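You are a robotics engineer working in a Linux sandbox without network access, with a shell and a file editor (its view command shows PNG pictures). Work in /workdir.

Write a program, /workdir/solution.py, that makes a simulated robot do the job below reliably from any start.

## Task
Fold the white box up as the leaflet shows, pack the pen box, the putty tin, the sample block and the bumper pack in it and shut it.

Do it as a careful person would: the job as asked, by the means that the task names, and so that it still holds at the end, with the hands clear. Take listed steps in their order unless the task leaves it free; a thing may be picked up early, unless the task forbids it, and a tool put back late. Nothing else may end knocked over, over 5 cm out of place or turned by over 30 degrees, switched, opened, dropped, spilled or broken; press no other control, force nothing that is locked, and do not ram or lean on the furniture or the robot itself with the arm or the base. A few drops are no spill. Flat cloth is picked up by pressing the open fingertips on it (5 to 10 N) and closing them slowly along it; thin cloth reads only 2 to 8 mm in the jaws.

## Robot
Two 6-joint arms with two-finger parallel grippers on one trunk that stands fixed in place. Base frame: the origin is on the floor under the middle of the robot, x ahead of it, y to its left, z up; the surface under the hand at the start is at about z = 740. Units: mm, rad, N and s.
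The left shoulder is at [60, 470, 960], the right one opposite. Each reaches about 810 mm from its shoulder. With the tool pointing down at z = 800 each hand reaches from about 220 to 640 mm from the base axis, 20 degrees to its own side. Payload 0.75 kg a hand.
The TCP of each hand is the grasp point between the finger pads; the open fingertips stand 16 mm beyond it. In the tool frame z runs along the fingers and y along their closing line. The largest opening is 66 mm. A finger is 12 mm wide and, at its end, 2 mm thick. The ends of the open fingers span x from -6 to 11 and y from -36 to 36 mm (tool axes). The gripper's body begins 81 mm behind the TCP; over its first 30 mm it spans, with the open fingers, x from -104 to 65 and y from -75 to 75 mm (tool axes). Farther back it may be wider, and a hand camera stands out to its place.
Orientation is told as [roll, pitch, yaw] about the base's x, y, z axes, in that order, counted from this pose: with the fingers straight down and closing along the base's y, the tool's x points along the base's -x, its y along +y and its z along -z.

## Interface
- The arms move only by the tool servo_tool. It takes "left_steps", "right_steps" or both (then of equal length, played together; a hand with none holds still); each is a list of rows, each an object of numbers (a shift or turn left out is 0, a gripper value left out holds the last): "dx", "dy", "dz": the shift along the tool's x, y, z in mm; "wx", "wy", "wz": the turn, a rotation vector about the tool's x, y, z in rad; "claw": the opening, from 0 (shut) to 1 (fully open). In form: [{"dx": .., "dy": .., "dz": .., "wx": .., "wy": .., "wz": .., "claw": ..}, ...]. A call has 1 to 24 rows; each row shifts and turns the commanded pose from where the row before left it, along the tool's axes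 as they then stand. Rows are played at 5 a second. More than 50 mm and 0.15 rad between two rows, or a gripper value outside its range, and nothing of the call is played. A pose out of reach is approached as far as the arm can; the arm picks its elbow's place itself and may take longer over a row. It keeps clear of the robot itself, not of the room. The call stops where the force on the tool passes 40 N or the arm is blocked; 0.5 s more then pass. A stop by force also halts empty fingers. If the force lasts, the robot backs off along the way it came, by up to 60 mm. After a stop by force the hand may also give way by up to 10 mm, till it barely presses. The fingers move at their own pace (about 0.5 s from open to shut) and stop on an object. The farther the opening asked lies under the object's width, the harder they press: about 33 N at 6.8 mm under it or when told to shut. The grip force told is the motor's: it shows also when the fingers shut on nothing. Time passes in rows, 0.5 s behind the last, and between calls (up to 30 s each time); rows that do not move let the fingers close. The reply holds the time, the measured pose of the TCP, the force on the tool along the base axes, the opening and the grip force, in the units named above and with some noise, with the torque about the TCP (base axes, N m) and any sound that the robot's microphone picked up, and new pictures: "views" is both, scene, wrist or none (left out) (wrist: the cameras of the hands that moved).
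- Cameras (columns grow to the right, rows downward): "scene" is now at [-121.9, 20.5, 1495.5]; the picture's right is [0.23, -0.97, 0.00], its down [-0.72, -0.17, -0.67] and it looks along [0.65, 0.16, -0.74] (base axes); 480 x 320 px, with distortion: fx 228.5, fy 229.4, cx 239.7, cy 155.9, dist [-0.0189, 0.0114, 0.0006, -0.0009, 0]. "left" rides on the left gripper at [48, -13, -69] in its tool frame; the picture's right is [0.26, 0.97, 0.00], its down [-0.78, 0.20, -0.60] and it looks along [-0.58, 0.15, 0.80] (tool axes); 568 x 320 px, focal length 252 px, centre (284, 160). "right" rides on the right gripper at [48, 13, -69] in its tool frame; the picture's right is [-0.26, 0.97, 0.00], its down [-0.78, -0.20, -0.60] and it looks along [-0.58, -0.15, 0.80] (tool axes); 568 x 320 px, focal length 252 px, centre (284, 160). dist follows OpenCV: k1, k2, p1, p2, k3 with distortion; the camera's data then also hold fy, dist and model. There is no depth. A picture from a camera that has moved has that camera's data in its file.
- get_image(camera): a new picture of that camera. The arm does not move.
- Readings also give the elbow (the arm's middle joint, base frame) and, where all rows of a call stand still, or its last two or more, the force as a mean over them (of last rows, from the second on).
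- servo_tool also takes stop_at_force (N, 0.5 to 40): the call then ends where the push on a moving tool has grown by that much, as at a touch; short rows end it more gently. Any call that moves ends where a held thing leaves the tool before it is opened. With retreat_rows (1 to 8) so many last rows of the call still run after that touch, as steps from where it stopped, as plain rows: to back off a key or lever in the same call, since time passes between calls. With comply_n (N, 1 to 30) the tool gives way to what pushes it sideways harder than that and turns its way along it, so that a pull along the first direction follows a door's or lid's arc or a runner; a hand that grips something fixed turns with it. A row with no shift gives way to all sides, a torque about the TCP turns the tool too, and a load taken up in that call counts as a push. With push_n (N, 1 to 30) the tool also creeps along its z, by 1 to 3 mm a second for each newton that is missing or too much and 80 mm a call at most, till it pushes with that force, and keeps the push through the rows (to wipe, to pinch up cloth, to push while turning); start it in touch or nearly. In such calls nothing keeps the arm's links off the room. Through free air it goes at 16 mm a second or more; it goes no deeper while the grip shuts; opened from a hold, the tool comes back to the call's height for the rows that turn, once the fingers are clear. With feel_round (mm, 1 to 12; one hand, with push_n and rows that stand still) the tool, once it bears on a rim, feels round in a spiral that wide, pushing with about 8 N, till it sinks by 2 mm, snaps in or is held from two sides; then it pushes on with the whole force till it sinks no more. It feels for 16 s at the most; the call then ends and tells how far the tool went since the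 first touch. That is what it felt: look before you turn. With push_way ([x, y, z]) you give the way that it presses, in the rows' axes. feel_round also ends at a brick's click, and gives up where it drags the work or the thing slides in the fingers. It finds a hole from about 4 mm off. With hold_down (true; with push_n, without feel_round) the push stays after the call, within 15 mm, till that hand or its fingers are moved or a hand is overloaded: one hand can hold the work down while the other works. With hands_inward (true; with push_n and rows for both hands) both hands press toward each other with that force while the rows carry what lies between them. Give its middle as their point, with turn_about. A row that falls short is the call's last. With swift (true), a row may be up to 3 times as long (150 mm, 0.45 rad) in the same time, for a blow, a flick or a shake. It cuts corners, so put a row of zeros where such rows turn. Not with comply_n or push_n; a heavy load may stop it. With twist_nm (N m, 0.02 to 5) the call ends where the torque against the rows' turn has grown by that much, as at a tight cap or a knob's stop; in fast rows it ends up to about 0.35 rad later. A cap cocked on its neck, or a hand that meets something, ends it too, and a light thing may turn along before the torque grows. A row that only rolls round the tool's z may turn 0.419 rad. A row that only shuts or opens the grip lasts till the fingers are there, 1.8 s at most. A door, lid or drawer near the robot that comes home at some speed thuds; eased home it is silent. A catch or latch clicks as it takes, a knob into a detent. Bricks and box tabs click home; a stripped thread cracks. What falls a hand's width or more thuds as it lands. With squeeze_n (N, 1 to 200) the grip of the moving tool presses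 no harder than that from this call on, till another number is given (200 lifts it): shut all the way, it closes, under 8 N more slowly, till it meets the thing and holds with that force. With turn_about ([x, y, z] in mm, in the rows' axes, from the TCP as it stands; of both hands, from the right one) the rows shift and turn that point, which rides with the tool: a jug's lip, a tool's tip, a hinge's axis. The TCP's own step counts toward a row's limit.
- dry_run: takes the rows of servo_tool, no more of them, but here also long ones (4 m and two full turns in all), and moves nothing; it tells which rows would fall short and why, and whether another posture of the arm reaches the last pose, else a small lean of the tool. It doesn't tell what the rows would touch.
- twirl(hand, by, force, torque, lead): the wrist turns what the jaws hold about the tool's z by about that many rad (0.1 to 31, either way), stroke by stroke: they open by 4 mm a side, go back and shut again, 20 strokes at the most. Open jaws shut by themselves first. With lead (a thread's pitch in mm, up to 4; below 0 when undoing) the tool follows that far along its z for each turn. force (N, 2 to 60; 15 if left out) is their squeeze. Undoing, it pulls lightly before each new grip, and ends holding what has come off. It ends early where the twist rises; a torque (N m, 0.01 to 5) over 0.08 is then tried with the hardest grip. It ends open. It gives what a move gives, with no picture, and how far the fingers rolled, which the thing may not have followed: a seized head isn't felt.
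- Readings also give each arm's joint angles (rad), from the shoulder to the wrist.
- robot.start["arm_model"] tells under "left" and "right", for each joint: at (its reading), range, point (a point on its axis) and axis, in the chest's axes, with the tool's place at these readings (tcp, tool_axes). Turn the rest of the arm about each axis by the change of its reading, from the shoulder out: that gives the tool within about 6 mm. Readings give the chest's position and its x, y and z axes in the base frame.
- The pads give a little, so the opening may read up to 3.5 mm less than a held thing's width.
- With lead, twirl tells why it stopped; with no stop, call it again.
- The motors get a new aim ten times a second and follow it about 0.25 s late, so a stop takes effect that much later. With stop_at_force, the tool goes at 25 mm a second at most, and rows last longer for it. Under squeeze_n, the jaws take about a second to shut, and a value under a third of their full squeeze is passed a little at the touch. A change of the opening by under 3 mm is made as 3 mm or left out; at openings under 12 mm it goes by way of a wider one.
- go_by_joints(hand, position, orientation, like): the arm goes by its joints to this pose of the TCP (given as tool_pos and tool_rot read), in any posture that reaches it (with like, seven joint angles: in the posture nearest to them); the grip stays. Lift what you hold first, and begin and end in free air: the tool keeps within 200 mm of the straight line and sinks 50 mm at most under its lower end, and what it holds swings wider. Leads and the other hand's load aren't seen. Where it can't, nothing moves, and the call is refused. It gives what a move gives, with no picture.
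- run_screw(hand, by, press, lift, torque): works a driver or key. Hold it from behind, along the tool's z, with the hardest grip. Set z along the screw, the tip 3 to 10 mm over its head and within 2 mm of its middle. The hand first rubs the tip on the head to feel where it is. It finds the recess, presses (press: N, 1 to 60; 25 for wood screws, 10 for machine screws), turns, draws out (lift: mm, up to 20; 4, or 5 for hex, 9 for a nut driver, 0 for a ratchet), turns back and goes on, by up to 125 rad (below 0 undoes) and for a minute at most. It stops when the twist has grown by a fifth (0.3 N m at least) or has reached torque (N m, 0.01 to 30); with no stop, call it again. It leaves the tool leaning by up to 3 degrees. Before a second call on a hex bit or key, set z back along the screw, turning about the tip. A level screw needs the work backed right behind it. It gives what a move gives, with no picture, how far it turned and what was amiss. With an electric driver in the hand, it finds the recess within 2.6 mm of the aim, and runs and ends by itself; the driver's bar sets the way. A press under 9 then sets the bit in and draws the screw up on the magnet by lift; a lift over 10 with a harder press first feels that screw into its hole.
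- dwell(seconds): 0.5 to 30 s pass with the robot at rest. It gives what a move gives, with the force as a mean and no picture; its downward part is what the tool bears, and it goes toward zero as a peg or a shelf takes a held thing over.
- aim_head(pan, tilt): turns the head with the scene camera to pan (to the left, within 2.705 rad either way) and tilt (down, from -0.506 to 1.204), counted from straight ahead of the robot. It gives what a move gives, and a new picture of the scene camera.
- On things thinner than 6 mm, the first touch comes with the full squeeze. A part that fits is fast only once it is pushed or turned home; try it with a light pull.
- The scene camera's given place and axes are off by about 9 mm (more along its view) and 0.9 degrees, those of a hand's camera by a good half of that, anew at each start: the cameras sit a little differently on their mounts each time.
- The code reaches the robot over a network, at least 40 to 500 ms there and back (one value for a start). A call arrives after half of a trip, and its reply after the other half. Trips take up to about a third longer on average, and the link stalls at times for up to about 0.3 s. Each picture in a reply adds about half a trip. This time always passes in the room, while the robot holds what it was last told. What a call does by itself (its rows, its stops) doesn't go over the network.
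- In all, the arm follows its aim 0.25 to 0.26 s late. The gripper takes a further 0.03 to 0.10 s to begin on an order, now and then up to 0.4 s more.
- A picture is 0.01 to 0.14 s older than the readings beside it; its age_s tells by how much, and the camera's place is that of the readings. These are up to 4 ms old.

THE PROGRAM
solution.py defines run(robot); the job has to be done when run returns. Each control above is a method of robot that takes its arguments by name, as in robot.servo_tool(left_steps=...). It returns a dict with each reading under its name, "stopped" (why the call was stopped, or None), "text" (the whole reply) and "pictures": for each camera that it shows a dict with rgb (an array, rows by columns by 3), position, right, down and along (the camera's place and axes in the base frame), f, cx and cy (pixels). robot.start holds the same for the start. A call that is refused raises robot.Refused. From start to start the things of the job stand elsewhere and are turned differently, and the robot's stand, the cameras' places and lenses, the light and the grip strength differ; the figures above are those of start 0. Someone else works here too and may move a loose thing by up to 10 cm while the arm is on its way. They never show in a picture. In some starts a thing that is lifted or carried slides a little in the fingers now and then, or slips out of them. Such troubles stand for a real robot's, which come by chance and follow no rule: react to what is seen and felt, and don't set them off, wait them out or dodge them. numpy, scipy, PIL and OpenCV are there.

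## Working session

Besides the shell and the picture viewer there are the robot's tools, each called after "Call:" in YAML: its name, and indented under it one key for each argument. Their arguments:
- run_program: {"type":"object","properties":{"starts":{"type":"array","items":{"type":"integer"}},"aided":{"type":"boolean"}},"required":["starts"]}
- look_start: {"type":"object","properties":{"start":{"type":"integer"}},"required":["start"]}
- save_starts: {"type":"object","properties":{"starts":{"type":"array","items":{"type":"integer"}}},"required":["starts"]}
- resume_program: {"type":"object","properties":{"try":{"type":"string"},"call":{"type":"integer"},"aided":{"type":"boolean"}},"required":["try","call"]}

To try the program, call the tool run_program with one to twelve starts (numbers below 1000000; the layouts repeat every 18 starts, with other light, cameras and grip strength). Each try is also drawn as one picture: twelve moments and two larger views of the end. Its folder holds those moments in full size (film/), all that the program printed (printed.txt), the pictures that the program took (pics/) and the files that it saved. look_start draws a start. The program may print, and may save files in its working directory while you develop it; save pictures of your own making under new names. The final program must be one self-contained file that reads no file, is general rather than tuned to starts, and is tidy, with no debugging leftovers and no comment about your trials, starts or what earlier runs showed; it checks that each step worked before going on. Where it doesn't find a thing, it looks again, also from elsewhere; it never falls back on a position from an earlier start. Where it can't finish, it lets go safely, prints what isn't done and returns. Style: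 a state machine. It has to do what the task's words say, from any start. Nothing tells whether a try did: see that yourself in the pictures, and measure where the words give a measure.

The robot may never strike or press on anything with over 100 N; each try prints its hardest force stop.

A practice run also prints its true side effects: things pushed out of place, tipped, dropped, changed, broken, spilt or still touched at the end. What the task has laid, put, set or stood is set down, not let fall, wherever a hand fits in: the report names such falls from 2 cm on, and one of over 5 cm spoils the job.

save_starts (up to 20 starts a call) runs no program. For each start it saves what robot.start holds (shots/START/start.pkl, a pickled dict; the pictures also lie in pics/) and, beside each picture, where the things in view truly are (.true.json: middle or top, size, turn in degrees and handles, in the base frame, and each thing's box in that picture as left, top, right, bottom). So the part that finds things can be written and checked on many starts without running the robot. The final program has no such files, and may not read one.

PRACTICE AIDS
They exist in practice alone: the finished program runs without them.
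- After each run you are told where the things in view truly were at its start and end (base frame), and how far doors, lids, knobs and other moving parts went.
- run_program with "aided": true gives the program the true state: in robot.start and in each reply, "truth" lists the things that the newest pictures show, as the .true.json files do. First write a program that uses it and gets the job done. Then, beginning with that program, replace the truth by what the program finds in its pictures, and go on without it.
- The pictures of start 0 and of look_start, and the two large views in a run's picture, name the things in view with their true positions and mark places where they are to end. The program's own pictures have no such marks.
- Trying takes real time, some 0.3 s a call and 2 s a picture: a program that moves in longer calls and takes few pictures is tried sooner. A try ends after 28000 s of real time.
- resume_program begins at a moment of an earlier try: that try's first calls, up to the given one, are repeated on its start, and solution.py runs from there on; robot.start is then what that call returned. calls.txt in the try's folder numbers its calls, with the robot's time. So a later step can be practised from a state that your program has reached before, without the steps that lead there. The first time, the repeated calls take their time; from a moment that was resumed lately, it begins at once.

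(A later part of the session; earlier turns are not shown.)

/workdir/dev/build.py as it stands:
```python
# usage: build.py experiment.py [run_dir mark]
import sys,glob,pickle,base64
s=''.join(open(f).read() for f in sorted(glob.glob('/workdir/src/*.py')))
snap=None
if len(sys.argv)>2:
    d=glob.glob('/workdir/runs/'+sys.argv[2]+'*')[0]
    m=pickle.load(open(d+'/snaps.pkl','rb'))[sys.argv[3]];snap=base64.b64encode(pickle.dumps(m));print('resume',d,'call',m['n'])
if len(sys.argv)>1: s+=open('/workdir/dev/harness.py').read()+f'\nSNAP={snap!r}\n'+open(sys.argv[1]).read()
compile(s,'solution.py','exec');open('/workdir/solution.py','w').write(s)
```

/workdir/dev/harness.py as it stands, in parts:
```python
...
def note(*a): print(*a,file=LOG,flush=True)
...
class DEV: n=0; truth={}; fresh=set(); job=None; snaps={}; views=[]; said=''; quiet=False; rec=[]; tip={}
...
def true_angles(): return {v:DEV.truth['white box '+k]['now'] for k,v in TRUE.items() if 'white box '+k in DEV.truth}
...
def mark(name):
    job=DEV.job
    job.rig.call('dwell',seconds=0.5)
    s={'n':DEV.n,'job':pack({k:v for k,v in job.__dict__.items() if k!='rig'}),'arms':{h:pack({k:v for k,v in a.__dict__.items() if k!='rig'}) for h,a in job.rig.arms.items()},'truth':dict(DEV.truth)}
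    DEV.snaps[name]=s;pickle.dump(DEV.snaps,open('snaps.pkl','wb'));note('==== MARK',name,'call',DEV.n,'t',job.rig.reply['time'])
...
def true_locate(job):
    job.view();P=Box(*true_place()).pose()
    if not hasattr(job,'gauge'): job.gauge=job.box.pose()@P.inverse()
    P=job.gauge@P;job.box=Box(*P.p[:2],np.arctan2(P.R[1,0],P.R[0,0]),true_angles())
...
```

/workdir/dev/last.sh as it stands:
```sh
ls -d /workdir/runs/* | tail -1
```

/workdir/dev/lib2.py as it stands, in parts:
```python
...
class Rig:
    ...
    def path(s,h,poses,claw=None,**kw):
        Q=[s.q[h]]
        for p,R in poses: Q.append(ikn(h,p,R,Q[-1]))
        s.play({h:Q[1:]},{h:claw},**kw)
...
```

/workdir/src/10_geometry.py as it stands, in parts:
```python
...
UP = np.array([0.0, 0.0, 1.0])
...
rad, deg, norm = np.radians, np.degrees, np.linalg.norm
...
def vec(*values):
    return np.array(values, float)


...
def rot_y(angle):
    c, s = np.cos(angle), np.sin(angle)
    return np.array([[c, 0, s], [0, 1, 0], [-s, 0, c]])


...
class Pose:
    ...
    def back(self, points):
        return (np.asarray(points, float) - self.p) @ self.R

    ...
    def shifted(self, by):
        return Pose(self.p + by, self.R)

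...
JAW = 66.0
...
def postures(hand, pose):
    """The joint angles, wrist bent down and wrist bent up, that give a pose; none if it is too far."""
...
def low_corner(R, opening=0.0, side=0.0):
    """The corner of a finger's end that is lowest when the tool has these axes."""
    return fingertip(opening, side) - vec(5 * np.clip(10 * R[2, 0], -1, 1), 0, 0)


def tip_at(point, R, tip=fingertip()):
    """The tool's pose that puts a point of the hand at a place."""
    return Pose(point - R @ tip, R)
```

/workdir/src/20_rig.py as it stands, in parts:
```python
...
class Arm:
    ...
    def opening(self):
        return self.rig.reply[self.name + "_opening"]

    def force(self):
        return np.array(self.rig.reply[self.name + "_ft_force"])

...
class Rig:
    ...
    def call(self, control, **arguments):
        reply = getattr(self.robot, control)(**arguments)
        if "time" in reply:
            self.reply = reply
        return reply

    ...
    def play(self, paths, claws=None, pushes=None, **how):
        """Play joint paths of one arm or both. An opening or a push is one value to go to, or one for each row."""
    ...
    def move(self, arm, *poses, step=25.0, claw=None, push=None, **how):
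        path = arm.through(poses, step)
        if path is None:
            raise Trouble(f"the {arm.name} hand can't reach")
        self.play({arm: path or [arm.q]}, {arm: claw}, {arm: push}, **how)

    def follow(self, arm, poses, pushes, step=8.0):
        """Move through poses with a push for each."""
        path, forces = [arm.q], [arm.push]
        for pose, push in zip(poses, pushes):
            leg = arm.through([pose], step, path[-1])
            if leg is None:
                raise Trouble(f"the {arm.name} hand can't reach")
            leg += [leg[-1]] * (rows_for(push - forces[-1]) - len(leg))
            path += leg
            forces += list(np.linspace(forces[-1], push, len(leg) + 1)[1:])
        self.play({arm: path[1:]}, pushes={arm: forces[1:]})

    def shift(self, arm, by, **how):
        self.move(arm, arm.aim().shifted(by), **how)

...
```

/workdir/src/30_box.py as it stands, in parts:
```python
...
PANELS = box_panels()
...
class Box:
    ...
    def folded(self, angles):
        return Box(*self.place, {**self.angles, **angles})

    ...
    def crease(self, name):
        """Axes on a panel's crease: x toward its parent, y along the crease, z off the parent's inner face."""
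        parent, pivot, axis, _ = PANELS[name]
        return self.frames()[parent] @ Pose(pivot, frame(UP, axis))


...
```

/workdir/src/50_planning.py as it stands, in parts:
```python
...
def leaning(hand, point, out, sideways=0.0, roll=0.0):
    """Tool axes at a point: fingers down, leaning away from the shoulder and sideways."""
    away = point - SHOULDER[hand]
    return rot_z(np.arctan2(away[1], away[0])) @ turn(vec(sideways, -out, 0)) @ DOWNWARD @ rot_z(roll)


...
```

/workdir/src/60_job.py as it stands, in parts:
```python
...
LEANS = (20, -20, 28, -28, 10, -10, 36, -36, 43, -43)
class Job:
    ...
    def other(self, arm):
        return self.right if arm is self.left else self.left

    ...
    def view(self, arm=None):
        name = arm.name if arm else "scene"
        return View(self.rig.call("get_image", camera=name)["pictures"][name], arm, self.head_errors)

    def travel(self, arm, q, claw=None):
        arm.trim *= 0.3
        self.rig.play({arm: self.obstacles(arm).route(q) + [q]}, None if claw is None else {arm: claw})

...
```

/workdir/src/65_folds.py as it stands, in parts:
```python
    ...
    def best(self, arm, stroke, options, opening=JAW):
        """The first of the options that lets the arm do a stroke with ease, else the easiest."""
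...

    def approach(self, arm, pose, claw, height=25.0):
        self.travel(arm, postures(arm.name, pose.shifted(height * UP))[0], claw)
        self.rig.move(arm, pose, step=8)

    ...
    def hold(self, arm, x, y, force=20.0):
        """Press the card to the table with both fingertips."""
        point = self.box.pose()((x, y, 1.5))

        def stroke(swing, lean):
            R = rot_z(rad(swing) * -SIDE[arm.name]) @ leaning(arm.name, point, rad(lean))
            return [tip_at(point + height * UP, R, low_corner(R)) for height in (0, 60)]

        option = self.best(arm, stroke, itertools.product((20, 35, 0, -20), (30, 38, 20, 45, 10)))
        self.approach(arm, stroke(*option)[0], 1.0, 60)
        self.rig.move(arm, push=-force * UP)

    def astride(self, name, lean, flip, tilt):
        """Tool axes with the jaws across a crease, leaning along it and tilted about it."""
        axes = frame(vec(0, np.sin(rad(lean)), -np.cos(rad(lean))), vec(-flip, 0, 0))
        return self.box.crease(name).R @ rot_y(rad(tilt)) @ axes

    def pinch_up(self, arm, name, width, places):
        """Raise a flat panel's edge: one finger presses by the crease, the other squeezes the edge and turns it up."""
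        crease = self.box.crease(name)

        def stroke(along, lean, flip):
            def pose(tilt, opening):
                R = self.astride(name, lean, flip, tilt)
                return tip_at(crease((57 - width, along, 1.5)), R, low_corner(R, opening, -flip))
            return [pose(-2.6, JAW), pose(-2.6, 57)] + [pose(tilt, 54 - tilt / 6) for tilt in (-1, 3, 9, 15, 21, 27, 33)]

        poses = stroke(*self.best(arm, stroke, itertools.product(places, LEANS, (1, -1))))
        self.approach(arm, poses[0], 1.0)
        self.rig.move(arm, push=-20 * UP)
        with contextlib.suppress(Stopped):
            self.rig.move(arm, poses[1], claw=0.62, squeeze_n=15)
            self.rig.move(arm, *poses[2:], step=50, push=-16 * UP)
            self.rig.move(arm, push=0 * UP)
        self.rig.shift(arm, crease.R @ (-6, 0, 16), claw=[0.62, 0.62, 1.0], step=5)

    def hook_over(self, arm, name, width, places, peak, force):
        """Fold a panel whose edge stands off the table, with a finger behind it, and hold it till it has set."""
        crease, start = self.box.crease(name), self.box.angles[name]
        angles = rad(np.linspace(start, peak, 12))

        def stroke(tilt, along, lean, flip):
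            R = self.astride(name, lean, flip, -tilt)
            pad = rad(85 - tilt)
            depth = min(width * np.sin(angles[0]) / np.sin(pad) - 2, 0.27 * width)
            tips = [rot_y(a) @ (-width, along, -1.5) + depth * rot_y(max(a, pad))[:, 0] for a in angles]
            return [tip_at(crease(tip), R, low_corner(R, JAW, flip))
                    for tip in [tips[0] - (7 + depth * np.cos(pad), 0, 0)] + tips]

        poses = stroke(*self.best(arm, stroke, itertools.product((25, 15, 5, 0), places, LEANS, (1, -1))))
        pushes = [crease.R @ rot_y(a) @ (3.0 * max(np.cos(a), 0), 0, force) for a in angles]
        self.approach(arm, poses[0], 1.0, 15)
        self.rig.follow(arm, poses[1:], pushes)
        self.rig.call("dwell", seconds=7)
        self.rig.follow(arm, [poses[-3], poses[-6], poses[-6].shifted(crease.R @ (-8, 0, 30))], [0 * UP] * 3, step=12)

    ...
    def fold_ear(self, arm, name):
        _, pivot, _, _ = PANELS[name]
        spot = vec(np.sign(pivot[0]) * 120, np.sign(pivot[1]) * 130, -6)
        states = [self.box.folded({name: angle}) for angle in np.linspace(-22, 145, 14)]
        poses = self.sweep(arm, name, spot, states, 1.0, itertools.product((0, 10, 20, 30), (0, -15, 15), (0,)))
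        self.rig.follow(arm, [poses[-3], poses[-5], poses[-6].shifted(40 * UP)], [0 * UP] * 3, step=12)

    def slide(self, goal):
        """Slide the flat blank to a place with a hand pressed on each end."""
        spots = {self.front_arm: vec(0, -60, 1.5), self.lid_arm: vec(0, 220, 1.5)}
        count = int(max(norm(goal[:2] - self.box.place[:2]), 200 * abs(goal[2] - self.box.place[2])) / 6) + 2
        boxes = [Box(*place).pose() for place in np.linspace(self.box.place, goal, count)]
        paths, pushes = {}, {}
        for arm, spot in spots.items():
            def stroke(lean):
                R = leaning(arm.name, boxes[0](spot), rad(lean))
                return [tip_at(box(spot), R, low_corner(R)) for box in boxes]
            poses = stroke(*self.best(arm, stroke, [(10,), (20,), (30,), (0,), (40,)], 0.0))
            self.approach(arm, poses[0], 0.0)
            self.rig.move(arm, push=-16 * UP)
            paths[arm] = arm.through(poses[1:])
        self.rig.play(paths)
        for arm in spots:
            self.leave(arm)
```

```bash
cd /workdir && cat $(dev/last.sh)/log.txt
```

```text
44 get_image   [463 -21 741 y3 t0] 
best right 1.0 (20, 30)
45 R23 [ 1.4 68.2 65.5] e[-0.2 4.2 1.5] F[-1 -2 1] o66.0 g0   
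46 R8 [-1.1 66.3 4. ] e[-2.6 2.3 -0. ] F[-3 -3 2] o66.0 g0   
47 R2 [-0.9 65.8 3.6] e[-2.4 1.7 -0.4] F[ 5 4 10] o65.9 g0   [463 -22 741 y3 t0] 
48 R6 [-16.2 57.7 4.4] e[ 7.2 -7.8 0.4] F[5 2 6] o66.0 g0   [449 -30 741 y3 t0] 
50 R6 [-39.4 57. 3.6] e[ 9. -10. -0.4] F[6 3 6] o66.0 g0   [430 -32 741 y2 t0] 
51 get_image   [429 -32 741 y2 t0] 
52 R6 [-54.5 43.6 3.5] e[-4.7 1.6 -0.5] F[4 6 4] o66.0 g0   [418 -43 741 y2 t0] 
53 get_image   [418 -44 741 y2 t0] 
54 R6 [-59.3 21.3 4.5] e[-8.1 4.2 0.5] F[3 5 5] o65.8 g0   [414 -63 741 y2 t0] 
55 get_image   [414 -64 741 y2 t0] 
56 R6 [-47.2 35.4 3.7] e[ 2.6 -6.7 -0.3] F[-5 -9 16] o65.9 g0   [424 -49 741 y1 t0] 
58 R9 [-46.1 36.2 3.5] e[ 3.8 -5.8 -0.5] F[-6 -8 15] o65.5 g0   [425 -46 741 y2 t0] 
59 get_image   [426 -46 741 y2 t0] 
60 R10 [-49.6 39.1 4.4] e[ 0.2 -3. 0.4] F[6 4 4] o65.9 g0   [422 -48 741 y2 t0] 
62 R6 [-49.7 42.1 48.1] e[ 0.1 0.1 -0.9] F[ 1 -2 -2] o66.0 g0   [422 -48 742 y2 t0] 
64 R22 [-134.4 -428.2 243.2] e[-1.6 0.2 0.3] F[3 0 1] o66.0 g0   
==== MARK placed call 65 t 149.3
best left 1.0 (20, 30)
66 L21 [-0.9 51. 64.9] e[-2.1 0.1 0.9] F[-3 3 1] o66.0 g0   
67 L8 [-0.3 49.9 4.6] e[-1.5 -1. 0.6] F[-4 3 2] o66.0 g0   [422 -48 741 y2 t0] 
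68 L4 [-0.6 49.6 3.8] e[-1.8 -1.2 -0.2] F[ 4 -6 20] o65.9 g0   [421 -47 741 y1 t0] 
best right 1.0 (-40, 20, -1)
70 R17 [-118. -35.5 26.7] e[-1. -0.2 -0. ] F[-2 -3 1] o66.0 g0   
71 R4 [-117.4 -35.2 2.9] e[-0.4 0.1 1.2] F[-2 -4 4] o66.0 g0   [421 -46 741 y1 t0] 
72 R4 [-118.3 -35.1 2.1] e[-1.3 0.2 0.4] F[ 3 3 20] o65.4 g0   
73 R1 [-114.3 -36. 1.7] e[-1.8 -0.7 -0.3] F[-3 -4 22] o51.8 g14   
74 R7 [-106.4 -32.1 13.8] e[-3. 3.2 -2.4] F[-6 -4 20] o37.8 g0   [421 -46 741 y1 t0] s-=7
75 R3 [-107.7 -32.2 15.2] e[-4.3 3.1 -1. ] F[-1 2 -8] o41.0 g1   [421 -46 742 y1 t0] s-=7
76 R4 [-117.2 -32.7 24.2] e[-7.8 2.6 -7.9] F[ 7 10 -11] o66.0 g0   [422 -45 743 y2 t1] s-=7
best right 1.0 (15, -60, 10, 1)
78 R24 [-108.3 -68.7 18.4] e[-0.2 0.6 0.2] F[ 2 3 -3] o66.0 g0   [421 -44 741 y2 t0] s-=7
79 R12 [-116.3 -54.2 24.3] e[-0.2 0.9 -0.5] F[ 2 3 -2] o66.0 g0   
80 R2 [-116.6 -54.5 9.2] e[-0.5 0.5 -0.6] F[2 1 2] o66.0 g0   
81 R20 [-38.1 -55.6 48.7] e[ 0.6 -0.6 -0.2] F[-6 -1 3] o66.0 g0   [422 -44 741 y2 t0] s-=119
82 dwell   [422 -44 741 y2 t0] s-=120
83 R7 [-85.9 -54.5 78.9] e[-0.4 0.5 -1.6] F[ 3 3 -2] o66.0 g0   [422 -44 741 y2 t0] s-=70
best right 0.72 (60, -36, 1)
85 R24 [ 59.1 -47.2 176.6] e[-0.7 -0.6 -1.2] F[-5 -4 0] o66.0 g0   
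86 R17 [117.1 -56.3 27.5] e[ 0. -0.3 -0.4] F[-6 -3 0] o66.0 g0   
87 R4 [117.4 -55.9 3.9] e[0.3 0.1 0.9] F[-6 -3 3] o66.0 g0   
88 R4 [117.4 -55.5 3. ] e[0.3 0.4 0.1] F[ 2 1 21] o65.9 g0   
89 R1 [114.8 -56.2 4.2] e[ 2.2 -0.2 1.1] F[10 5 10] o53.8 g9   
90 R7 [105.7 -61.3 15. ] e[ 3. -5.3 -2.1] F[7 5 8] o38.8 g0   [420 -44 741 y1 t0] s-=70
91 R3 [101.6 -55.7 17.2] e[-1.1 0.2 0. ] F[ 0 1 -2] o40.4 g0   
92 R4 [107.5 -55. 32. ] e[-1.3 1. -1.2] F[-1 -1 -2] o66.0 g0   
```

```bash
cd /workdir && python3 - <<'E'
p='src/65_folds.py';s=open(p).read()
a=s.index("        def stroke(along, lean, flip):\n            def pose(tilt, opening):");b=s.index("    def hook_over")
s=s[:a]+'''        inward = crease.R[:, 0]

        def stroke(along, lean, flip):
            def pose(tilt, rise, opening, gap=0.0):
                R = self.astride(name, lean, flip, tilt)
                return tip_at(crease(rot_y(rad(rise)) @ (-width - gap, along, -1.2)), R, low_corner(R, opening, flip))
            span = min(width + 14, 62)
            return ([pose(-4.5, 0, JAW, 7), pose(-4.5, 0, JAW), pose(-2.3, 0, JAW), pose(-2.3, 0, span)]
                    + [pose(rise * width / span - 2.3, rise, span - rise / 9) for rise in (3, 8, 15, 22, 29, 36, 42)])

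        poses = stroke(*self.best(arm, stroke, itertools.product(places, LEANS, (1, -1))))
        self.approach(arm, poses[0], 1.0)
        self.rig.follow(arm, poses[:3], [-8 * UP, 6 * inward - 8 * UP, 4 * inward - 22 * UP], step=3)
        with contextlib.suppress(Stopped):
            self.rig.move(arm, poses[3], claw=0.7, squeeze_n=10)
            self.rig.move(arm, *poses[4:], step=50)
            self.rig.move(arm, push=0 * UP)
        self.rig.shift(arm, crease.R @ (-2, 0, 16), claw=1.0, step=5)

'''+s[b:]
s=s.replace("        crease = self.box.crease(name)\n\n        inward","        crease = self.box.crease(name)\n        inward")
open(p,'w').write(s)
E
cat > dev/e.py <<'E'
def experiment(job):
    rig,L,R=job.rig,job.left,job.right;job.front_arm,job.lid_arm=R,L
    job.hold(L,0,55);true_locate(job)
    for n,s in (('side+',-1),('side-',1)):
        for k in range(3):
            job.pinch_up(R,n,49.5,(-40*s,-60*s));true_locate(job)
            if job.box.angles[n]>4: break
        else: return
        job.hook_over(R,n,49.5,(-40*s,-60*s),120,3.5);true_locate(job)
    mark('sides')
    for n in ('front ear-','front ear+'):
        job.fold_ear(R,n);true_locate(job);job.view(R)
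    mark('ears')
    job.pinch_up(R,'inner',45.3,(0,));true_locate(job);job.view(R)
    mark('edge')
E
python3 dev/build.py dev/e.py 029 placed
```

```text
resume /workdir/runs/029_start3 call 65
```

Call:
resume_program:
  try: "029_start3"
  call: 65
  aided: true

```text
start 3: the program ran to its end; ended at 305 s after 56 calls; force stops 1, the hardest at 40 N; side effects: kit box is still touched; kit box front is still touched; picture: runs/030_start3/film.png
truly, at the start (base frame, mm): white box middle [463.0, -21.0, 741.0], turned 3.0 degrees; pen box middle [423.0, 545.0, 750.0], turned 126.0 degrees; white box inside top [463.0, -20.0, 743.0], turned 3.0 degrees; putty tin middle [298.0, 387.0, 750.0], turned 30.0 degrees; sample block middle [692.0, -318.0, 749.0], turned 151.0 degrees; bumper pack middle [443.0, -331.0, 750.0], turned -142.0 degrees; white box left front ear middle [354.0, -150.0, 741.0], turned to -0.0 degrees (shut 90.0, open 0.0); white box left side middle [347.0, -28.0, 741.0], turned to 0.0 degrees (shut 90.0, open 0.0); white box front wall middle [470.0, -142.0, 741.0], turned to -0.0 degrees (shut 90.0, open 0.0); white box wall top middle [471.0, -170.0, 741.0], turned to -0.0 degrees (shut 90.0, open 0.0); white box inner wall middle [473.0, -198.0, 741.0], turned to 0.0 degrees (shut 90.0, open 0.0); white box left lid wing middle [343.0, 213.0, 741.0], turned to 0.0 degrees (shut 90.0, open 0.0); white box left back ear middle [340.0, 93.0, 741.0], turned to 0.0 degrees (shut 90.0, open 0.0); white box lid middle [449.0, 216.0, 741.0], turned to 0.0 degrees (shut 90.0, open 0.0); white box back wall middle [456.0, 100.0, 741.0], turned to -0.0 degrees (shut 90.0, open 0.0); white box right front ear middle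 [586.0, -137.0, 741.0], turned to -0.0 degrees (shut 90.0, open 0.0)
truly, at the end (base frame, mm): white box middle [418.0, -44.0, 741.0], turned 1.0 degrees; pen box middle [423.0, 545.0, 750.0], turned 126.0 degrees; white box inside top [418.0, -42.0, 743.0], turned 1.0 degrees; putty tin middle [298.0, 387.0, 750.0], turned 30.0 degrees; bumper pack middle [443.0, -331.0, 750.0], turned -142.0 degrees; white box inner wall middle [421.0, -221.0, 742.0], turned to -0.0 degrees (shut 90.0, open 0.0); white box wall top middle [421.0, -193.0, 742.0], turned to 0.2 degrees (shut 90.0, open 0.0); white box front wall middle [420.0, -165.0, 741.0], turned to -0.0 degrees (shut 90.0, open 0.0); white box back wall middle [416.0, 77.0, 742.0], turned to 0.0 degrees (shut 90.0, open 0.0); white box right front ear middle [520.0, -165.0, 765.0], turned to 3.2 degrees (shut 90.0, open 0.0); white box left side middle [316.0, -46.0, 764.0], turned to 63.7 degrees (shut 90.0, open 0.0); white box left front ear middle [344.0, -137.0, 776.0], turned to 92.7 degrees (shut 90.0, open 0.0); white box right side middle [520.0, -42.0, 764.0], turned to 66.2 degrees (shut 90.0, open 0.0); white box left back ear middle [314.0, 75.0, 763.0], turned to 0.0 degrees (shut 90.0, open 0.0); white box lid middle [414.0, 193.0, 742.0], turned to -0.0 degrees (shut 90.0, open 0.0); white box left lid wing middle [308.0, 195.0, 742.0], turned to 0.0 degrees (shut 90.0, open 0.0)
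truly, parts that move: white box left front ear turns from 90 (shut) to 0 (open) degrees: -0 at the start, -0 to 160.8 on the way, 92.7 at the end; white box left side turns from 90 (shut) to 0 (open) degrees: 0 at the start, 0 to 119.6 on the way, 63.7 at the end; white box front wall turns from 90 (shut) to 0 (open) degrees: -0 at the start, -0 to 0.1 on the way, -0 at the end; white box wall top turns from 90 (shut) to 0 (open) degrees: -0 at the start, -0 to 0.2 on the way, 0.2 at the end; white box inner wall turns from 90 (shut) to 0 (open) degrees: 0 at the start, 0 to 0 on the way, -0 at the end; white box left lid wing turns from 90 (shut) to 0 (open) degrees: 0 at the start, 0 to 0 on the way, 0 at the end; white box left back ear turns from 90 (shut) to 0 (open) degrees: 0 at the start, 0 to 0 on the way, 0 at the end; white box lid turns from 90 (shut) to 0 (open) degrees: 0 at the start, 0 to 0 on the way, -0 at the end
```

```bash
cd /workdir && cat $(dev/last.sh)/log.txt
```

```text
best left 1.0 (20, 30)
66 L21 [-2.1 50.3 64.3] e[-3.3 -0.6 0.3] F[-3 4 1] o66.0 g0   [422 -48 742 y2 t0] 
67 L8 [-2.2 48.5 4.1] e[-3.4 -2.3 0.1] F[-4 4 3] o66.0 g0   [422 -48 741 y2 t0] 
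68 L4 [-2.1 48.8 4. ] e[-3.3 -2.1 -0. ] F[ 4 -5 19] o65.9 g0   [421 -46 741 y2 t0] 
best right 0.72 (60, -36, 1)
70 R19 [114.5 -55.4 30. ] e[-0.9 0.6 0.7] F[-7 -3 1] o66.0 g0   
71 R4 [114.8 -55.6 5.6] e[-0.6 0.4 1.3] F[-5 -2 2] o66.0 g0   
72 R9 [106. -56.1 2.8] e[-2.1 -0.1 -0.3] F[ 6 -3 26] o66.0 g0   [420 -45 741 y1 t0] 
73 R1 [108.4 -55.5 3.5] e[-1.8 0.4 0.5] F[ 4 -2 21] o61.7 g8   
74 R7 [ 95.4 -55.9 16.3] e[-7.7 0. -3.5] F[-2 -6 21] o43.4 g0   [420 -45 741 y1 t0] s+=4
75 R4 [103.7 -56.2 23.3] e[ 0.7 -0.3 3.5] F[-2 0 0] o46.6 g0   
76 R4 [104.9 -56.6 35.8] e[-0.1 -0.6 -0.1] F[ 1 0 -2] o66.0 g0   
best right 1.0 (15, 40, -43, -1)
78 R24 [117. -31.5 29.4] e[-0. -0.4 -0.6] F[-7 -2 2] o66.0 g0   [419 -45 741 y1 t0] s+=4
79 R2 [117. -36.9 26.9] e[-0. -0.5 -0.4] F[-8 -3 2] o66.0 g0   
80 R2 [116.6 -37.7 11.7] e[-0.4 -1.3 -0.5] F[-7 -3 2] o66.0 g0   
81 R24 [ 35.1 -36. 52.3] e[-2.9 0.4 -1.5] F[ 8 1 -2] o66.0 g0   [418 -45 741 y1 t0] s+=122
82 dwell   [418 -45 741 y1 t0] s+=66
83 R8 [ 88.7 -36.8 84.7] e[ 0.5 -0.5 -0.4] F[-1 0 -2] o66.0 g0   [417 -45 741 y1 t0] s+=64
best right 1.0 (-40, 10, -1)
85 R24 [-28.7 -22.3 184.2] e[0.6 0.1 0.1] F[4 3 0] o66.0 g0   
86 R19 [-115. -33.2 27.2] e[ 0.2 1.9 -0.1] F[-3 -3 0] o66.0 g0   
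87 R4 [-115.4 -35.5 2.8] e[-0.2 -0.4 0.6] F[ 0 -1 6] o66.0 g0   
88 R9 [-114. -35.3 1.2] e[-5.9 -0.2 0.2] F[-12 -7 27] o64.1 g0   
89 R1 [-110.7 -36.1 1.1] e[-0.6 -1.1 0.2] F[-3 5 11] o56.3 g8   
90 R7 [-105.1 -35.4 15.8] e[-1. -0.3 -2.3] F[-17 -12 31] o53.5 g9   [417 -45 741 y1 t0] s-=38 s+=64
91 R4 [-102.6 -34.1 20.7] e[1.5 1. 2.6] F[-1 -1 -2] o47.2 g0   [418 -45 741 y1 t0] s-=14 s+=64
92 R4 [-105.3 -34.7 34.2] e[0.8 0.4 0.1] F[ 5 4 -2] o66.0 g0   
best right 1.0 (15, -40, 10, 1)
94 R24 [-101.1 -48.5 23.2] e[0.6 1. 0.4] F[ 3 4 -2] o66.0 g0   
95 R12 [-114.3 -34.9 24.7] e[ 0.9 0.2 -0.1] F[ 2 3 -2] o66.0 g0   
96 R2 [-115.5 -34.9 10.1] e[-0.4 0.1 0.3] F[1 0 1] o66.0 g0   
97 R18 [-40.8 -36.1 43.1] e[ 1.2 -1.1 -0.2] F[-7 -2 3] o66.0 g0   [418 -44 741 y1 t0] s-=119 s+=64
98 dwell   [418 -44 741 y1 t0] s-=120 s+=64
99 R7 [-80.9 -34.8 74.6] e[ 0.1 0.3 -0.8] F[ 2 3 -2] o66.0 g0   [418 -44 741 y1 t0] s-=70 s+=64
==== MARK sides call 101 t 251.9
best right 1.0 (20, -15, 0)
102 R9 [-120.3 -124. 55.4] e[-0.8 1. 0.3] F[ 2 2 -3] o19.2 g0   
103 R5 [-121. -124.8 19.7] e[-1.5 0.3 -0.4] F[1 0 2] o0.0 g3   
104 R24 [-72.4 -72.6 37.9] e[-0.6 0.1 0.3] F[-2 -4 4] o0.0 g3   [418 -44 741 y1 t0] s-=80 s+=64 fe-=154
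105 R2 [-78.5 -64.7 36. ] e[-1.8 1.4 0.2] F[-1 -4 3] o0.0 g4   [418 -44 741 y1 t0] s-=69 s+=64 fe-=161
106 dwell   [418 -44 741 y1 t0] s-=66 s+=64 fe-=158
107 R8 [ -68. -104.6 78.5] e[-0.1 0.2 -0.5] F[ 1 3 -3] o0.0 g3   [418 -44 741 y1 t0] s-=64 s+=64 fe-=93
108 get_image   [418 -44 741 y1 t0] s-=64 s+=64
109 get_image   [418 -44 741 y1 t0] s-=64 s+=64 fe-=93
best right 1.0 (0, 15, 0)
110 R12 [ 119.9 -126.3 48.6] e[-1.7 -1.3 -3.4] F[-5 -2 2] o0.0 g3   
111 R5 [ 133.2 -126.8 29.6] e[11.7 -1.8 12.6] F[4 1 8] o0.0 g3   [418 -44 741 y1 t0] s-=64 s+=43 fe-=93 fe+=-3
112 R24 [ 75.1 -71.3 39.3] e[-0.8 1.3 -0.2] F[-5 -4 1] o0.0 g3   [418 -44 741 y1 t0] s-=64 s+=66 fe-=93 fe+=3
113 R2 [ 81.2 -66.5 37. ] e[ 0.5 -0.3 -0.2] F[-6 -4 1] o0.0 g3   
115 R8 [ 72.1 -104.9 80.4] e[-0.2 -0.1 -0.9] F[-1 0 -2] o0.0 g4   
==== MARK ears call 118 t 297.8
best right 1.0 (0, 20, -1)
119 R7 [ -4.6 -170.8 28.1] e[0.1 1. 0. ] F[ 4 3 -2] o66.0 g0   
120 R4 [ -7.7 -172.7 3.8] e[-3. -0.9 0.7] F[-6 -2 6] o66.0 g0   
121 R9 [ -6.7 -170.3 2.3] e[-2. -5.6 0.4] F[-1 0 4] o66.0 g0 stopped in row 9 (right hand): the force on the tool passed its limit at 40 N (the re  
t call last):
  File "solution.py", line 1056, in run
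    try: experiment(job)
         ~~~~~~~~~~^^^^^
  File "solution.py", line 1074, in experiment
    job.pinch_up(R,'inner',45.3,(0,));true_locate(job);job.view(R)
    ~~~~~~~~~~~~^^^^^^^^^^^^^^^^^^^^^
  File "solution.py", line 908, in pinch_up
    self.rig.follow(arm, poses[:3], [-8 * UP, 6 * inward - 8 * UP, 4 * inward - 22 * UP], step=3)
    ~~~~~~~~~~~~~~~^^^^^^^^^^^^^^^^^^^^^^^^^^^^^^^^^^^^^^^^^^^^^^^^^^^^^^^^^^^^^^^^^^^^^^^^^^^^^^
  File "solution.py", line 330, in follow
    self.play({arm: path[1:]}, pushes={arm: forces[1:]})
    ~~~~~~~~~^^^^^^^^^^^^^^^^^^^^^^^^^^^^^^^^^^^^^^^^^^^
  File "solution.py", line 312, in play
    raise Stopped(stopped)
<run_path>.Stopped: stopped in row 9 (right hand): the force on the tool passed its limit at 40 N (the readings are from after the stop); the commanded pose is now the measured one
```

```bash
cd /workdir
python3 - <<'E'
p='src/20_rig.py';s=open(p).read()
s=s.replace('''    def follow(self, arm, poses, pushes, step=8.0):
        """Move through poses with a push for each."""''','''    def follow(self, arm, poses, pushes, step=8.0, holder=None):
        """Move through poses with a push for each; a holding hand leans against that push."""''')
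s=s.replace('''        self.play({arm: path[1:]}, pushes={arm: forces[1:]})''','''        paths, pushes = {arm: path[1:]}, {arm: np.array(forces[1:])}
        if holder:
            paths[holder], pushes[holder] = [holder.q], holder.push * UP - pushes[arm] * (0.6, 0.6, 0)
        self.play(paths, pushes=pushes)''')
open(p,'w').write(s)
p='src/65_folds.py';s=open(p).read()
s=s.replace('''    def approach(self, arm, pose, claw, height=25.0):
        self.travel(arm, postures(arm.name, pose.shifted(height * UP))[0], claw)''','''    def approach(self, arm, pose, claw, way=25 * UP):
        self.travel(arm, postures(arm.name, pose.shifted(way))[0], claw)''')
s=s.replace("1.0, 60)","1.0, 60 * UP)")
a=s.index("    def hook_over");b=s.index("    def slide")
s=s[:a]+'''    def hook_over(self, arm, name, width, places, peak, torque, bite=8.0, hold=7):
        """Fold a panel up: a finger lifts its edge by friction, slips behind it and holds it over till it has set."""
        crease, start = self.box.crease(name), max(self.box.angles[name], 0)
        angles = start + (peak - start) * np.linspace(0, 1, 13) ** 1.3

        def stroke(tilt, along, lean, flip):
            R = self.astride(name, lean, flip, -tilt)
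            pad = rad(85 - tilt)
            first = min(width * np.sin(rad(start)) / np.sin(pad), 13)
            tips = [rot_y(rad(a)) @ (-width, along, -1.5)
                    + np.interp(a, (30, 65), (first, 13)) * rot_y(max(rad(a), pad))[:, 0] for a in angles]
            return [tip_at(crease(tip), R, low_corner(R, JAW, flip))
                    for tip in [tips[0] - (6 + first * np.cos(pad), 0, 0), tips[0]] + tips]

        poses = stroke(*self.best(arm, stroke, itertools.product((25, 15, 5, 0), places, LEANS, (1, -1))))
        pushes = [crease.R @ rot_y(rad(a)) @ (np.interp(a, (25, 50, 80), (bite, 3, 0)), 0, torque / (width - 8))
                  for a in angles[1:]]
        inward = crease.R[:, 0]
        self.approach(arm, poses[0], 1.0, 15 * UP)
        self.rig.follow(arm, poses[:3], [-4 * UP, 3 * inward - 4 * UP, (bite + 1) * inward - 4 * UP], holder=self.other(arm))
        self.rig.follow(arm, poses[3:], pushes, holder=self.other(arm))
        if hold:
            self.rig.call("dwell", seconds=hold)
            self.rig.follow(arm, [poses[-3], poses[-5], poses[-5].shifted(crease.R @ (-8, 0, 30))], [0 * UP] * 3, step=12, holder=self.other(arm))

    def fold_ear(self, arm, name, peak):
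        """Sweep an ear round its crease with the shut fingers."""
        _, pivot, _, _ = PANELS[name]
        now = self.box.angles[name]
        way = np.sign(peak - now)
        spot = vec(np.sign(pivot[0]) * 120, np.sign(pivot[1]) * 130, -9 * way)
        frames = [self.box.folded({name: angle}).frames()[name] for angle in np.linspace(now - 22 * way, peak, 12)]
        rise = 45 * np.sign(pivot[0]) * frames[0].R[:, 0]

        def stroke(*option):
            R = leaning(arm.name, frames[0](spot), *rad(option))
            return [tip_at(placing(spot), R) for placing in frames]

        options = sorted(itertools.product((-10, 0, 10, 20, 30), (0, -15, 15), (0,)),
                         key=lambda option: stroke(*option)[0].R[:, 2] @ rise)
        poses = stroke(*self.best(arm, stroke, options, 0.0))
        self.approach(arm, poses[0], 0.0, rise)
        self.rig.follow(arm, poses[1:], [way * placing.R[:, 2] for placing in frames[1:]], step=14)
        self.rig.call("dwell", seconds=5)
        self.rig.follow(arm, [poses[-3], poses[-5], poses[-7], poses[-7].shifted(rise)], [0 * UP] * 4, step=16)

'''+s[b:]
s=s.replace("4 * inward - 22 * UP","3 * inward - 18 * UP").replace("squeeze_n=10","squeeze_n=14").replace("claw=0.7, sq","claw=0.66, sq")
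open(p,'w').write(s)
E
cat > dev/e.py <<'E'
def experiment(job):
    rig,L,R=job.rig,job.left,job.right;job.front_arm,job.lid_arm=R,L
    DEV.quiet=True;job.hold(L,0,55);DEV.quiet=False;true_locate(job)
    for n,s in (('side+',-1),('side-',1)):
        for k in range(3):
            if k: job.pinch_up(R,n,49.5,(-40*s,-60*s));true_locate(job)
            job.hook_over(R,n,49.5,(-30*s,-50*s),119,140);true_locate(job)
            if job.box.angles[n]>50: break
        else: return
    mark('sides')
    for n in ('front ear-','front ear+'):
        job.fold_ear(R,n,135);true_locate(job)
    mark('ears')
    job.hook_over(R,'front',101,(0,),88,140,6,0);true_locate(job);job.view(R)
    mark('front')
E
python3 dev/build.py dev/e.py 029 placed
```

```text
resume /workdir/runs/029_start3 call 65
```

Call:
resume_program:
  try: "029_start3"
  call: 65
  aided: true

```text
start 3: the program ran to its end; ended at 270 s after 44 calls; force stops 0; side effects: kit box is still touched; picture: runs/031_start3/film.png
truly, at the start (base frame, mm): white box middle [463.0, -21.0, 741.0], turned 3.0 degrees; pen box middle [423.0, 545.0, 750.0], turned 126.0 degrees; white box inside top [463.0, -20.0, 743.0], turned 3.0 degrees; putty tin middle [298.0, 387.0, 750.0], turned 30.0 degrees; sample block middle [692.0, -318.0, 749.0], turned 151.0 degrees; bumper pack middle [443.0, -331.0, 750.0], turned -142.0 degrees; white box left front ear middle [354.0, -150.0, 741.0], turned to -0.0 degrees (shut 90.0, open 0.0); white box left side middle [347.0, -28.0, 741.0], turned to 0.0 degrees (shut 90.0, open 0.0); white box front wall middle [470.0, -142.0, 741.0], turned to -0.0 degrees (shut 90.0, open 0.0); white box wall top middle [471.0, -170.0, 741.0], turned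 to -0.0 degrees (shut 90.0, open 0.0); white box inner wall middle [473.0, -198.0, 741.0], turned to 0.0 degrees (shut 90.0, open 0.0); white box left lid wing middle [343.0, 213.0, 741.0], turned to 0.0 degrees (shut 90.0, open 0.0); white box left back ear middle [340.0, 93.0, 741.0], turned to 0.0 degrees (shut 90.0, open 0.0); white box lid middle [449.0, 216.0, 741.0], turned to 0.0 degrees (shut 90.0, open 0.0); white box back wall middle [456.0, 100.0, 741.0], turned to -0.0 degrees (shut 90.0, open 0.0); white box right front ear middle [586.0, -137.0, 741.0], turned to -0.0 degrees (shut 90.0, open 0.0)
truly, at the end (base frame, mm): white box middle [404.0, -34.0, 741.0], turned -7.0 degrees; pen box middle [423.0, 545.0, 750.0], turned 126.0 degrees; white box inside top [404.0, -33.0, 743.0], turned -7.0 degrees; putty tin middle [298.0, 387.0, 750.0], turned 30.0 degrees; sample block middle [692.0, -318.0, 749.0], turned 151.0 degrees; bumper pack middle [443.0, -331.0, 750.0], turned -142.0 degrees; white box back wall middle [419.0, 86.0, 741.0], turned to 0.0 degrees (shut 90.0, open 0.0); white box right side middle [519.0, -49.0, 742.0], turned to 0.1 degrees (shut 90.0, open 0.0); white box right front ear middle [504.0, -170.0, 742.0], turned to 0.0 degrees (shut 90.0, open 0.0); white box left side middle [288.0, -20.0, 742.0], turned to 0.0 degrees (shut 90.0, open 0.0); white box left back ear middle [304.0, 100.0, 742.0], turned to 0.0 degrees (shut 90.0, open 0.0); white box front wall middle [389.0, -155.0, 742.0], turned to 0.0 degrees (shut 90.0, open 0.0); white box wall top middle [385.0, -182.0, 742.0], turned to -0.0 degrees (shut 90.0, open 0.0); white box lid middle [433.0, 201.0, 742.0], turned to -0.0 degrees (shut 90.0, open 0.0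); white box inner wall middle [382.0, -209.0, 742.0], turned to -0.0 degrees (shut 90.0, open 0.0); white box right lid wing middle [539.0, 191.0, 742.0], turned to 0.0 degrees (shut 90.0, open 0.0)
truly, parts that move: white box left front ear turns from 90 (shut) to 0 (open) degrees: -0 at the start, -0 to -0 on the way, 0 at the end; white box left side turns from 90 (shut) to 0 (open) degrees: 0 at the start, 0 to 0 on the way, 0 at the end; white box front wall turns from 90 (shut) to 0 (open) degrees: -0 at the start, -0 to 0.1 on the way, 0 at the end; white box wall top turns from 90 (shut) to 0 (open) degrees: -0 at the start, -0 to -0 on the way, -0 at the end; white box inner wall turns from 90 (shut) to 0 (open) degrees: 0 at the start, 0 to 0 on the way, -0 at the end; white box left lid wing turns from 90 (shut) to 0 (open) degrees: 0 at the start, 0 to 0 on the way, 0 at the end; white box left back ear turns from 90 (shut) to 0 (open) degrees: 0 at the start, 0 to 0 on the way, 0 at the end; white box lid turns from 90 (shut) to 0 (open) degrees: 0 at the start, 0 to 0 on the way, -0 at the end
```

```bash
cd /workdir && cat $(dev/last.sh)/log.txt
```

```text
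best left 1.0 (20, 30)
69 get_image   [422 -47 741 y2 t0] 
best right 1.0 (15, 30, -43, -1)
70 R19 [114.5 -26.3 25.9] e[-1.5 0.1 0.6] F[-9 -4 2] o66.0 g0   [421 -47 741 y2 t0] 
71 R2 [114.3 -26.1 10.5] e[-1.7 0.3 0.2] F[-7 -3 3] o65.9 g0   
72 L6 [ 2.5 53.6 4. ] e[ 1.1 3. -0. ] F[-7 -2 14] o65.9 g0 R6 [106.7 -26.7 11.7] e[-3.3 -0.4 1.4] F[14 -3 8] o66.0 g0   [419 -44 741 y0 t0] 
73 L16 [ 7.4 57.8 3.8] e[ 5.9 7.2 -0.2] F[ 2 -2 21] o66.0 g0 R16 [ 29.3 -17.2 40.9] e[-14.9 9.1 -3.6] F[ 6 3 -3] o66.0 g0   [417 -40 741 y-2 t0] 
75 L7 [ 6.4 58.1 3.5] e[ 4.9 7.5 -0.5] F[ 5 0 20] o66.0 g0 R7 [ 82.1 -27.1 75.1] e[-0.2 -0.8 -0.6] F[-1 -1 -3] o66.0 g0   [416 -40 741 y-2 t0] 
best right 0.54 (60, -36, 1)
77 R24 [109. -47.1 50.1] e[-1. -0.4 -1.7] F[1 2 1] o66.0 g0   
78 R8 [115.3 -56.7 28.2] e[-0.1 -0.8 -1.1] F[2 1 1] o66.0 g0   
79 R4 [115.7 -56.2 5.2] e[ 0.3 -0.3 0.9] F[-5 -3 3] o65.9 g0   
80 R9 [107.5 -56.8 3.4] e[-0.7 -0.9 0.4] F[ 2 -3 24] o65.2 g0   [415 -39 741 y-2 t0] 
81 R1 [111.2 -56.1 3.6] e[ 1.1 -0.2 0.6] F[ 3 -3 19] o56.4 g8   
82 R7 [101.5 -59.7 15.7] e[-1.5 -3.7 -4.1] F[7 1 8] o42.2 g0   [412 -40 741 y-3 t0] 
83 R4 [102.5 -55.6 21.2] e[-0.6 0.3 1.3] F[-1 0 -2] o44.4 g0   
84 R4 [105.5 -56.2 35.4] e[ 0.4 -0.2 -0.5] F[ 0 0 -2] o66.0 g0   
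best right 1.0 (25, 50, -43, -1)
86 R24 [118. -38.7 33.9] e[-0.5 -0.1 -0.2] F[-7 -3 2] o66.0 g0   
87 R2 [117.6 -46.5 29.8] e[-0.9 -0.2 -0.7] F[-7 -2 2] o66.0 g0   
88 R2 [118.1 -46.6 17. ] e[-0.4 -0.2 1.4] F[-7 -4 4] o65.9 g0   
89 L6 [11.3 51.8 3. ] e[ 3.6 8.5 -1. ] F[-5 -1 10] o65.2 g0 R6 [110.5 -47.5 17.7] e[-2. -1.2 2.1] F[16 -3 8] o66.0 g0   [410 -38 741 y-4 t0] 
90 L16 [13.4 53.2 3.1] e[ 5.8 10. -0.9] F[ 0 1 23] o66.0 g0 R16 [ 31.8 -39.3 46.3] e[-14.8 7. -3.3] F[ 6 3 -2] o66.0 g0   [409 -36 741 y-5 t0] 
92 L7 [13.1 53.1 2.9] e[ 5.4 9.9 -1.1] F[ 4 2 24] o66.0 g0 R7 [ 83.1 -46.5 79.6] e[-1.7 -0.1 -1.3] F[-1 0 -2] o66.0 g0   
best right 0.47 (40, -43, 1)
94 R24 [112.1 -35.3 37. ] e[0.5 0. 1. ] F[ 5 3 -3] o66.0 g0   
95 R4 [115. -36.2 30.3] e[-0.4 0.1 0.5] F[ 3 1 -1] o66.0 g0   
96 R4 [115. -36.3 5. ] e[-0.4 0.1 0.3] F[-5 -4 3] o65.9 g0   
97 R9 [106.6 -36.1 3.7] e[-1.6 0.3 0.1] F[ 5 -2 22] o65.9 g0   [408 -36 741 y-5 t0] 
98 R1 [110.3 -35.8 4.4] e[0.1 0.6 1. ] F[ 1 -4 19] o59.9 g7   
99 R7 [ 93.9 -32.8 16.4] e[-8.9 3.5 -3.9] F[ 3 3 13] o43.1 g0   [407 -36 741 y-6 t0] 
100 R4 [103.1 -35.7 22.7] e[0.2 0.6 2.4] F[-1 0 -2] o45.0 g0   
101 R4 [104.4 -36.3 36. ] e[-0.5 0. -0.3] F[ 2 3 -3] o66.0 g0   
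best right 1.0 (25, 30, -36, 1)
103 R18 [119.7 -27.6 30. ] e[ 1.4 -1.6 -0.1] F[-5 -2 1] o66.0 g0   [406 -36 741 y-6 t0] 
104 R2 [120.6 -27.5 16.4] e[ 2.3 -1.6 1.3] F[-7 -4 4] o65.8 g0   
105 L6 [15.4 50.5 3.6] e[ 3.8 10. -0.4] F[-8 1 12] o65.8 g0 R6 [111.7 -28.2 17.1] e[-0.6 -2.2 2. ] F[15 -3 8] o66.0 g0   
106 L16 [16.6 51.2 2.7] e[ 5.1 10.7 -1.3] F[ 1 2 23] o65.9 g0 R16 [ 28.5 -17.6 45.8] e[-17.9 8.4 -3.4] F[ 6 3 -2] o66.0 g0   [404 -34 741 y-7 t0] 
108 L7 [16.8 50.7 3.2] e[ 5.2 10.1 -0.8] F[ 4 3 24] o65.9 g0 R7 [ 84.1 -26.1 79.8] e[-0.4 -0.2 -0.7] F[ 0 0 -2] o66.0 g0   
```

```bash
cd /workdir && cat > dev/e.py <<'E'
def study(job,arm,name,width,along,lean,flip,t0,sq,down,rises):
    rig=job.rig;true_locate(job);crease=job.box.crease(name);inward=crease.R[:,0]
    note('--',name,along,lean,flip,t0,sq,down)
    def pose(tilt, rise, opening, gap=0.0):
        R = job.astride(name, lean, flip, tilt)
        return tip_at(crease(rot_y(rad(rise)) @ (-width - gap, along, -1.2)), R, low_corner(R, opening, flip))
    def tell(w):
        P=arm.pose();o=arm.opening();c=job.box.crease(name)
        note(w,'out',c.back(P(low_corner(P.R,o,flip))),'in',c.back(P(low_corner(P.R,o,-flip))),'F',(arm.force()@c.R).round(),'o',o,'g',rig.reply[arm.name+'_grasp_force'],'ang',true_angles()[name],DEV.truth['white box']['centre'][:2])
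    job.approach(arm,pose(t0-2,0,JAW,7),1.0)
    try:
        rig.move(arm,push=-6*UP);tell('down')
        rig.move(arm,pose(t0-2,0,JAW),push=5*inward-6*UP,step=3);tell('in')
        rig.move(arm,pose(t0,0,JAW),push=2*inward-down*UP,step=3);tell('press')
        rig.move(arm,pose(t0,0,62),claw=0.66,squeeze_n=sq);tell('squeeze');job.view(arm);tell('view')
        for r in rises:
            rig.move(arm,pose(t0+r*.8,r,62),step=50);tell(r)
        rig.move(arm,push=0*UP)
    except Stopped: pass
    rig.shift(arm,crease.R@(-2,0,20),claw=1.0,step=5);tell('end')
def experiment(job):
    rig,L,R=job.rig,job.left,job.right;job.front_arm,job.lid_arm=R,L
    DEV.quiet=True
    study(job,R,'side+',49.5,60,-36,1,-2.3,14,18,(3,6,6,6,9,12,15,18))
    study(job,R,'side-',49.5,-40,15,-1,-2.3,14,18,(3,6,6,6,9,12,15,18,18,18))
E
python3 dev/build.py dev/e.py 029 placed
```

```text
resume /workdir/runs/029_start3 call 65
```

Call:
resume_program:
  try: "029_start3"
  call: 65
  aided: true

```text
start 3: the program ran to its end; ended at 200 s after 38 calls; force stops 0; side effects: none; picture: runs/032_start3/film.png
truly, at the start (base frame, mm): white box middle [463.0, -21.0, 741.0], turned 3.0 degrees; pen box middle [423.0, 545.0, 750.0], turned 126.0 degrees; white box inside top [463.0, -20.0, 743.0], turned 3.0 degrees; putty tin middle [298.0, 387.0, 750.0], turned 30.0 degrees; sample block middle [692.0, -318.0, 749.0], turned 151.0 degrees; bumper pack middle [443.0, -331.0, 750.0], turned -142.0 degrees; white box left front ear middle [354.0, -150.0, 741.0], turned to -0.0 degrees (shut 90.0, open 0.0); white box left side middle [347.0, -28.0, 741.0], turned to 0.0 degrees (shut 90.0, open 0.0); white box front wall middle [470.0, -142.0, 741.0],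 turned to -0.0 degrees (shut 90.0, open 0.0); white box wall top middle [471.0, -170.0, 741.0], turned to -0.0 degrees (shut 90.0, open 0.0); white box inner wall middle [473.0, -198.0, 741.0], turned to 0.0 degrees (shut 90.0, open 0.0); white box left lid wing middle [343.0, 213.0, 741.0], turned to 0.0 degrees (shut 90.0, open 0.0); white box left back ear middle [340.0, 93.0, 741.0], turned to 0.0 degrees (shut 90.0, open 0.0); white box lid middle [449.0, 216.0, 741.0], turned to 0.0 degrees (shut 90.0, open 0.0); white box back wall middle [456.0, 100.0, 741.0], turned to -0.0 degrees (shut 90.0, open 0.0); white box right front ear middle [586.0, -137.0, 741.0], turned to -0.0 degrees (shut 90.0, open 0.0)
truly, at the end (base frame, mm): white box middle [418.0, -46.0, 742.0], turned 0.0 degrees; pen box middle [423.0, 545.0, 750.0], turned 126.0 degrees; white box inside top [418.0, -44.0, 743.0], turned 0.0 degrees; putty tin middle [298.0, 387.0, 750.0], turned 30.0 degrees; sample block middle [692.0, -318.0, 749.0], turned 151.0 degrees; bumper pack middle [443.0, -331.0, 750.0], turned -142.0 degrees; white box left side middle [302.0, -47.0, 742.0], turned to 0.0 degrees (shut 90.0, open 0.0); white box left front ear middle [303.0, -169.0, 742.0], turned to 0.0 degrees (shut 90.0, open 0.0); white box front wall middle [419.0, -167.0, 742.0], turned to 0.1 degrees (shut 90.0, open 0.0); white box wall top middle [419.0, -195.0, 742.0], turned to -0.0 degrees (shut 90.0, open 0.0); white box left back ear middle [301.0, 74.0, 742.0], turned to 0.0 degrees (shut 90.0, open 0.0); white box inner wall middle [419.0, -223.0, 742.0], turned to -0.0 degrees (shut 90.0, open 0.0); white box back wall middle [417.0, 75.0, 741.0], turned to -0.0 degrees (shut 90.0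, open 0.0); white box right side middle [534.0, -45.0, 742.0], turned to 0.0 degrees (shut 90.0, open 0.0); white box right back ear middle [533.0, 76.0, 742.0], turned to 0.0 degrees (shut 90.0, open 0.0); white box left lid wing middle [310.0, 194.0, 742.0], turned to 0.0 degrees (shut 90.0, open 0.0)
truly, parts that move: white box left front ear turns from 90 (shut) to 0 (open) degrees: -0 at the start, -0 to -0 on the way, 0 at the end; white box left side turns from 90 (shut) to 0 (open) degrees: 0 at the start, 0 to 8.7 on the way, 0 at the end; white box front wall turns from 90 (shut) to 0 (open) degrees: -0 at the start, -0 to 0.1 on the way, 0.1 at the end; white box wall top turns from 90 (shut) to 0 (open) degrees: -0 at the start, -0 to -0 on the way, -0 at the end; white box inner wall turns from 90 (shut) to 0 (open) degrees: 0 at the start, 0 to 0 on the way, -0 at the end; white box left lid wing turns from 90 (shut) to 0 (open) degrees: 0 at the start, 0 to 0 on the way, 0 at the end; white box left back ear turns from 90 (shut) to 0 (open) degrees: 0 at the start, 0 to 0 on the way, 0 at the end; white box lid turns from 90 (shut) to 0 (open) degrees: 0 at the start, 0 to 0 on the way, 0 at the end
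```

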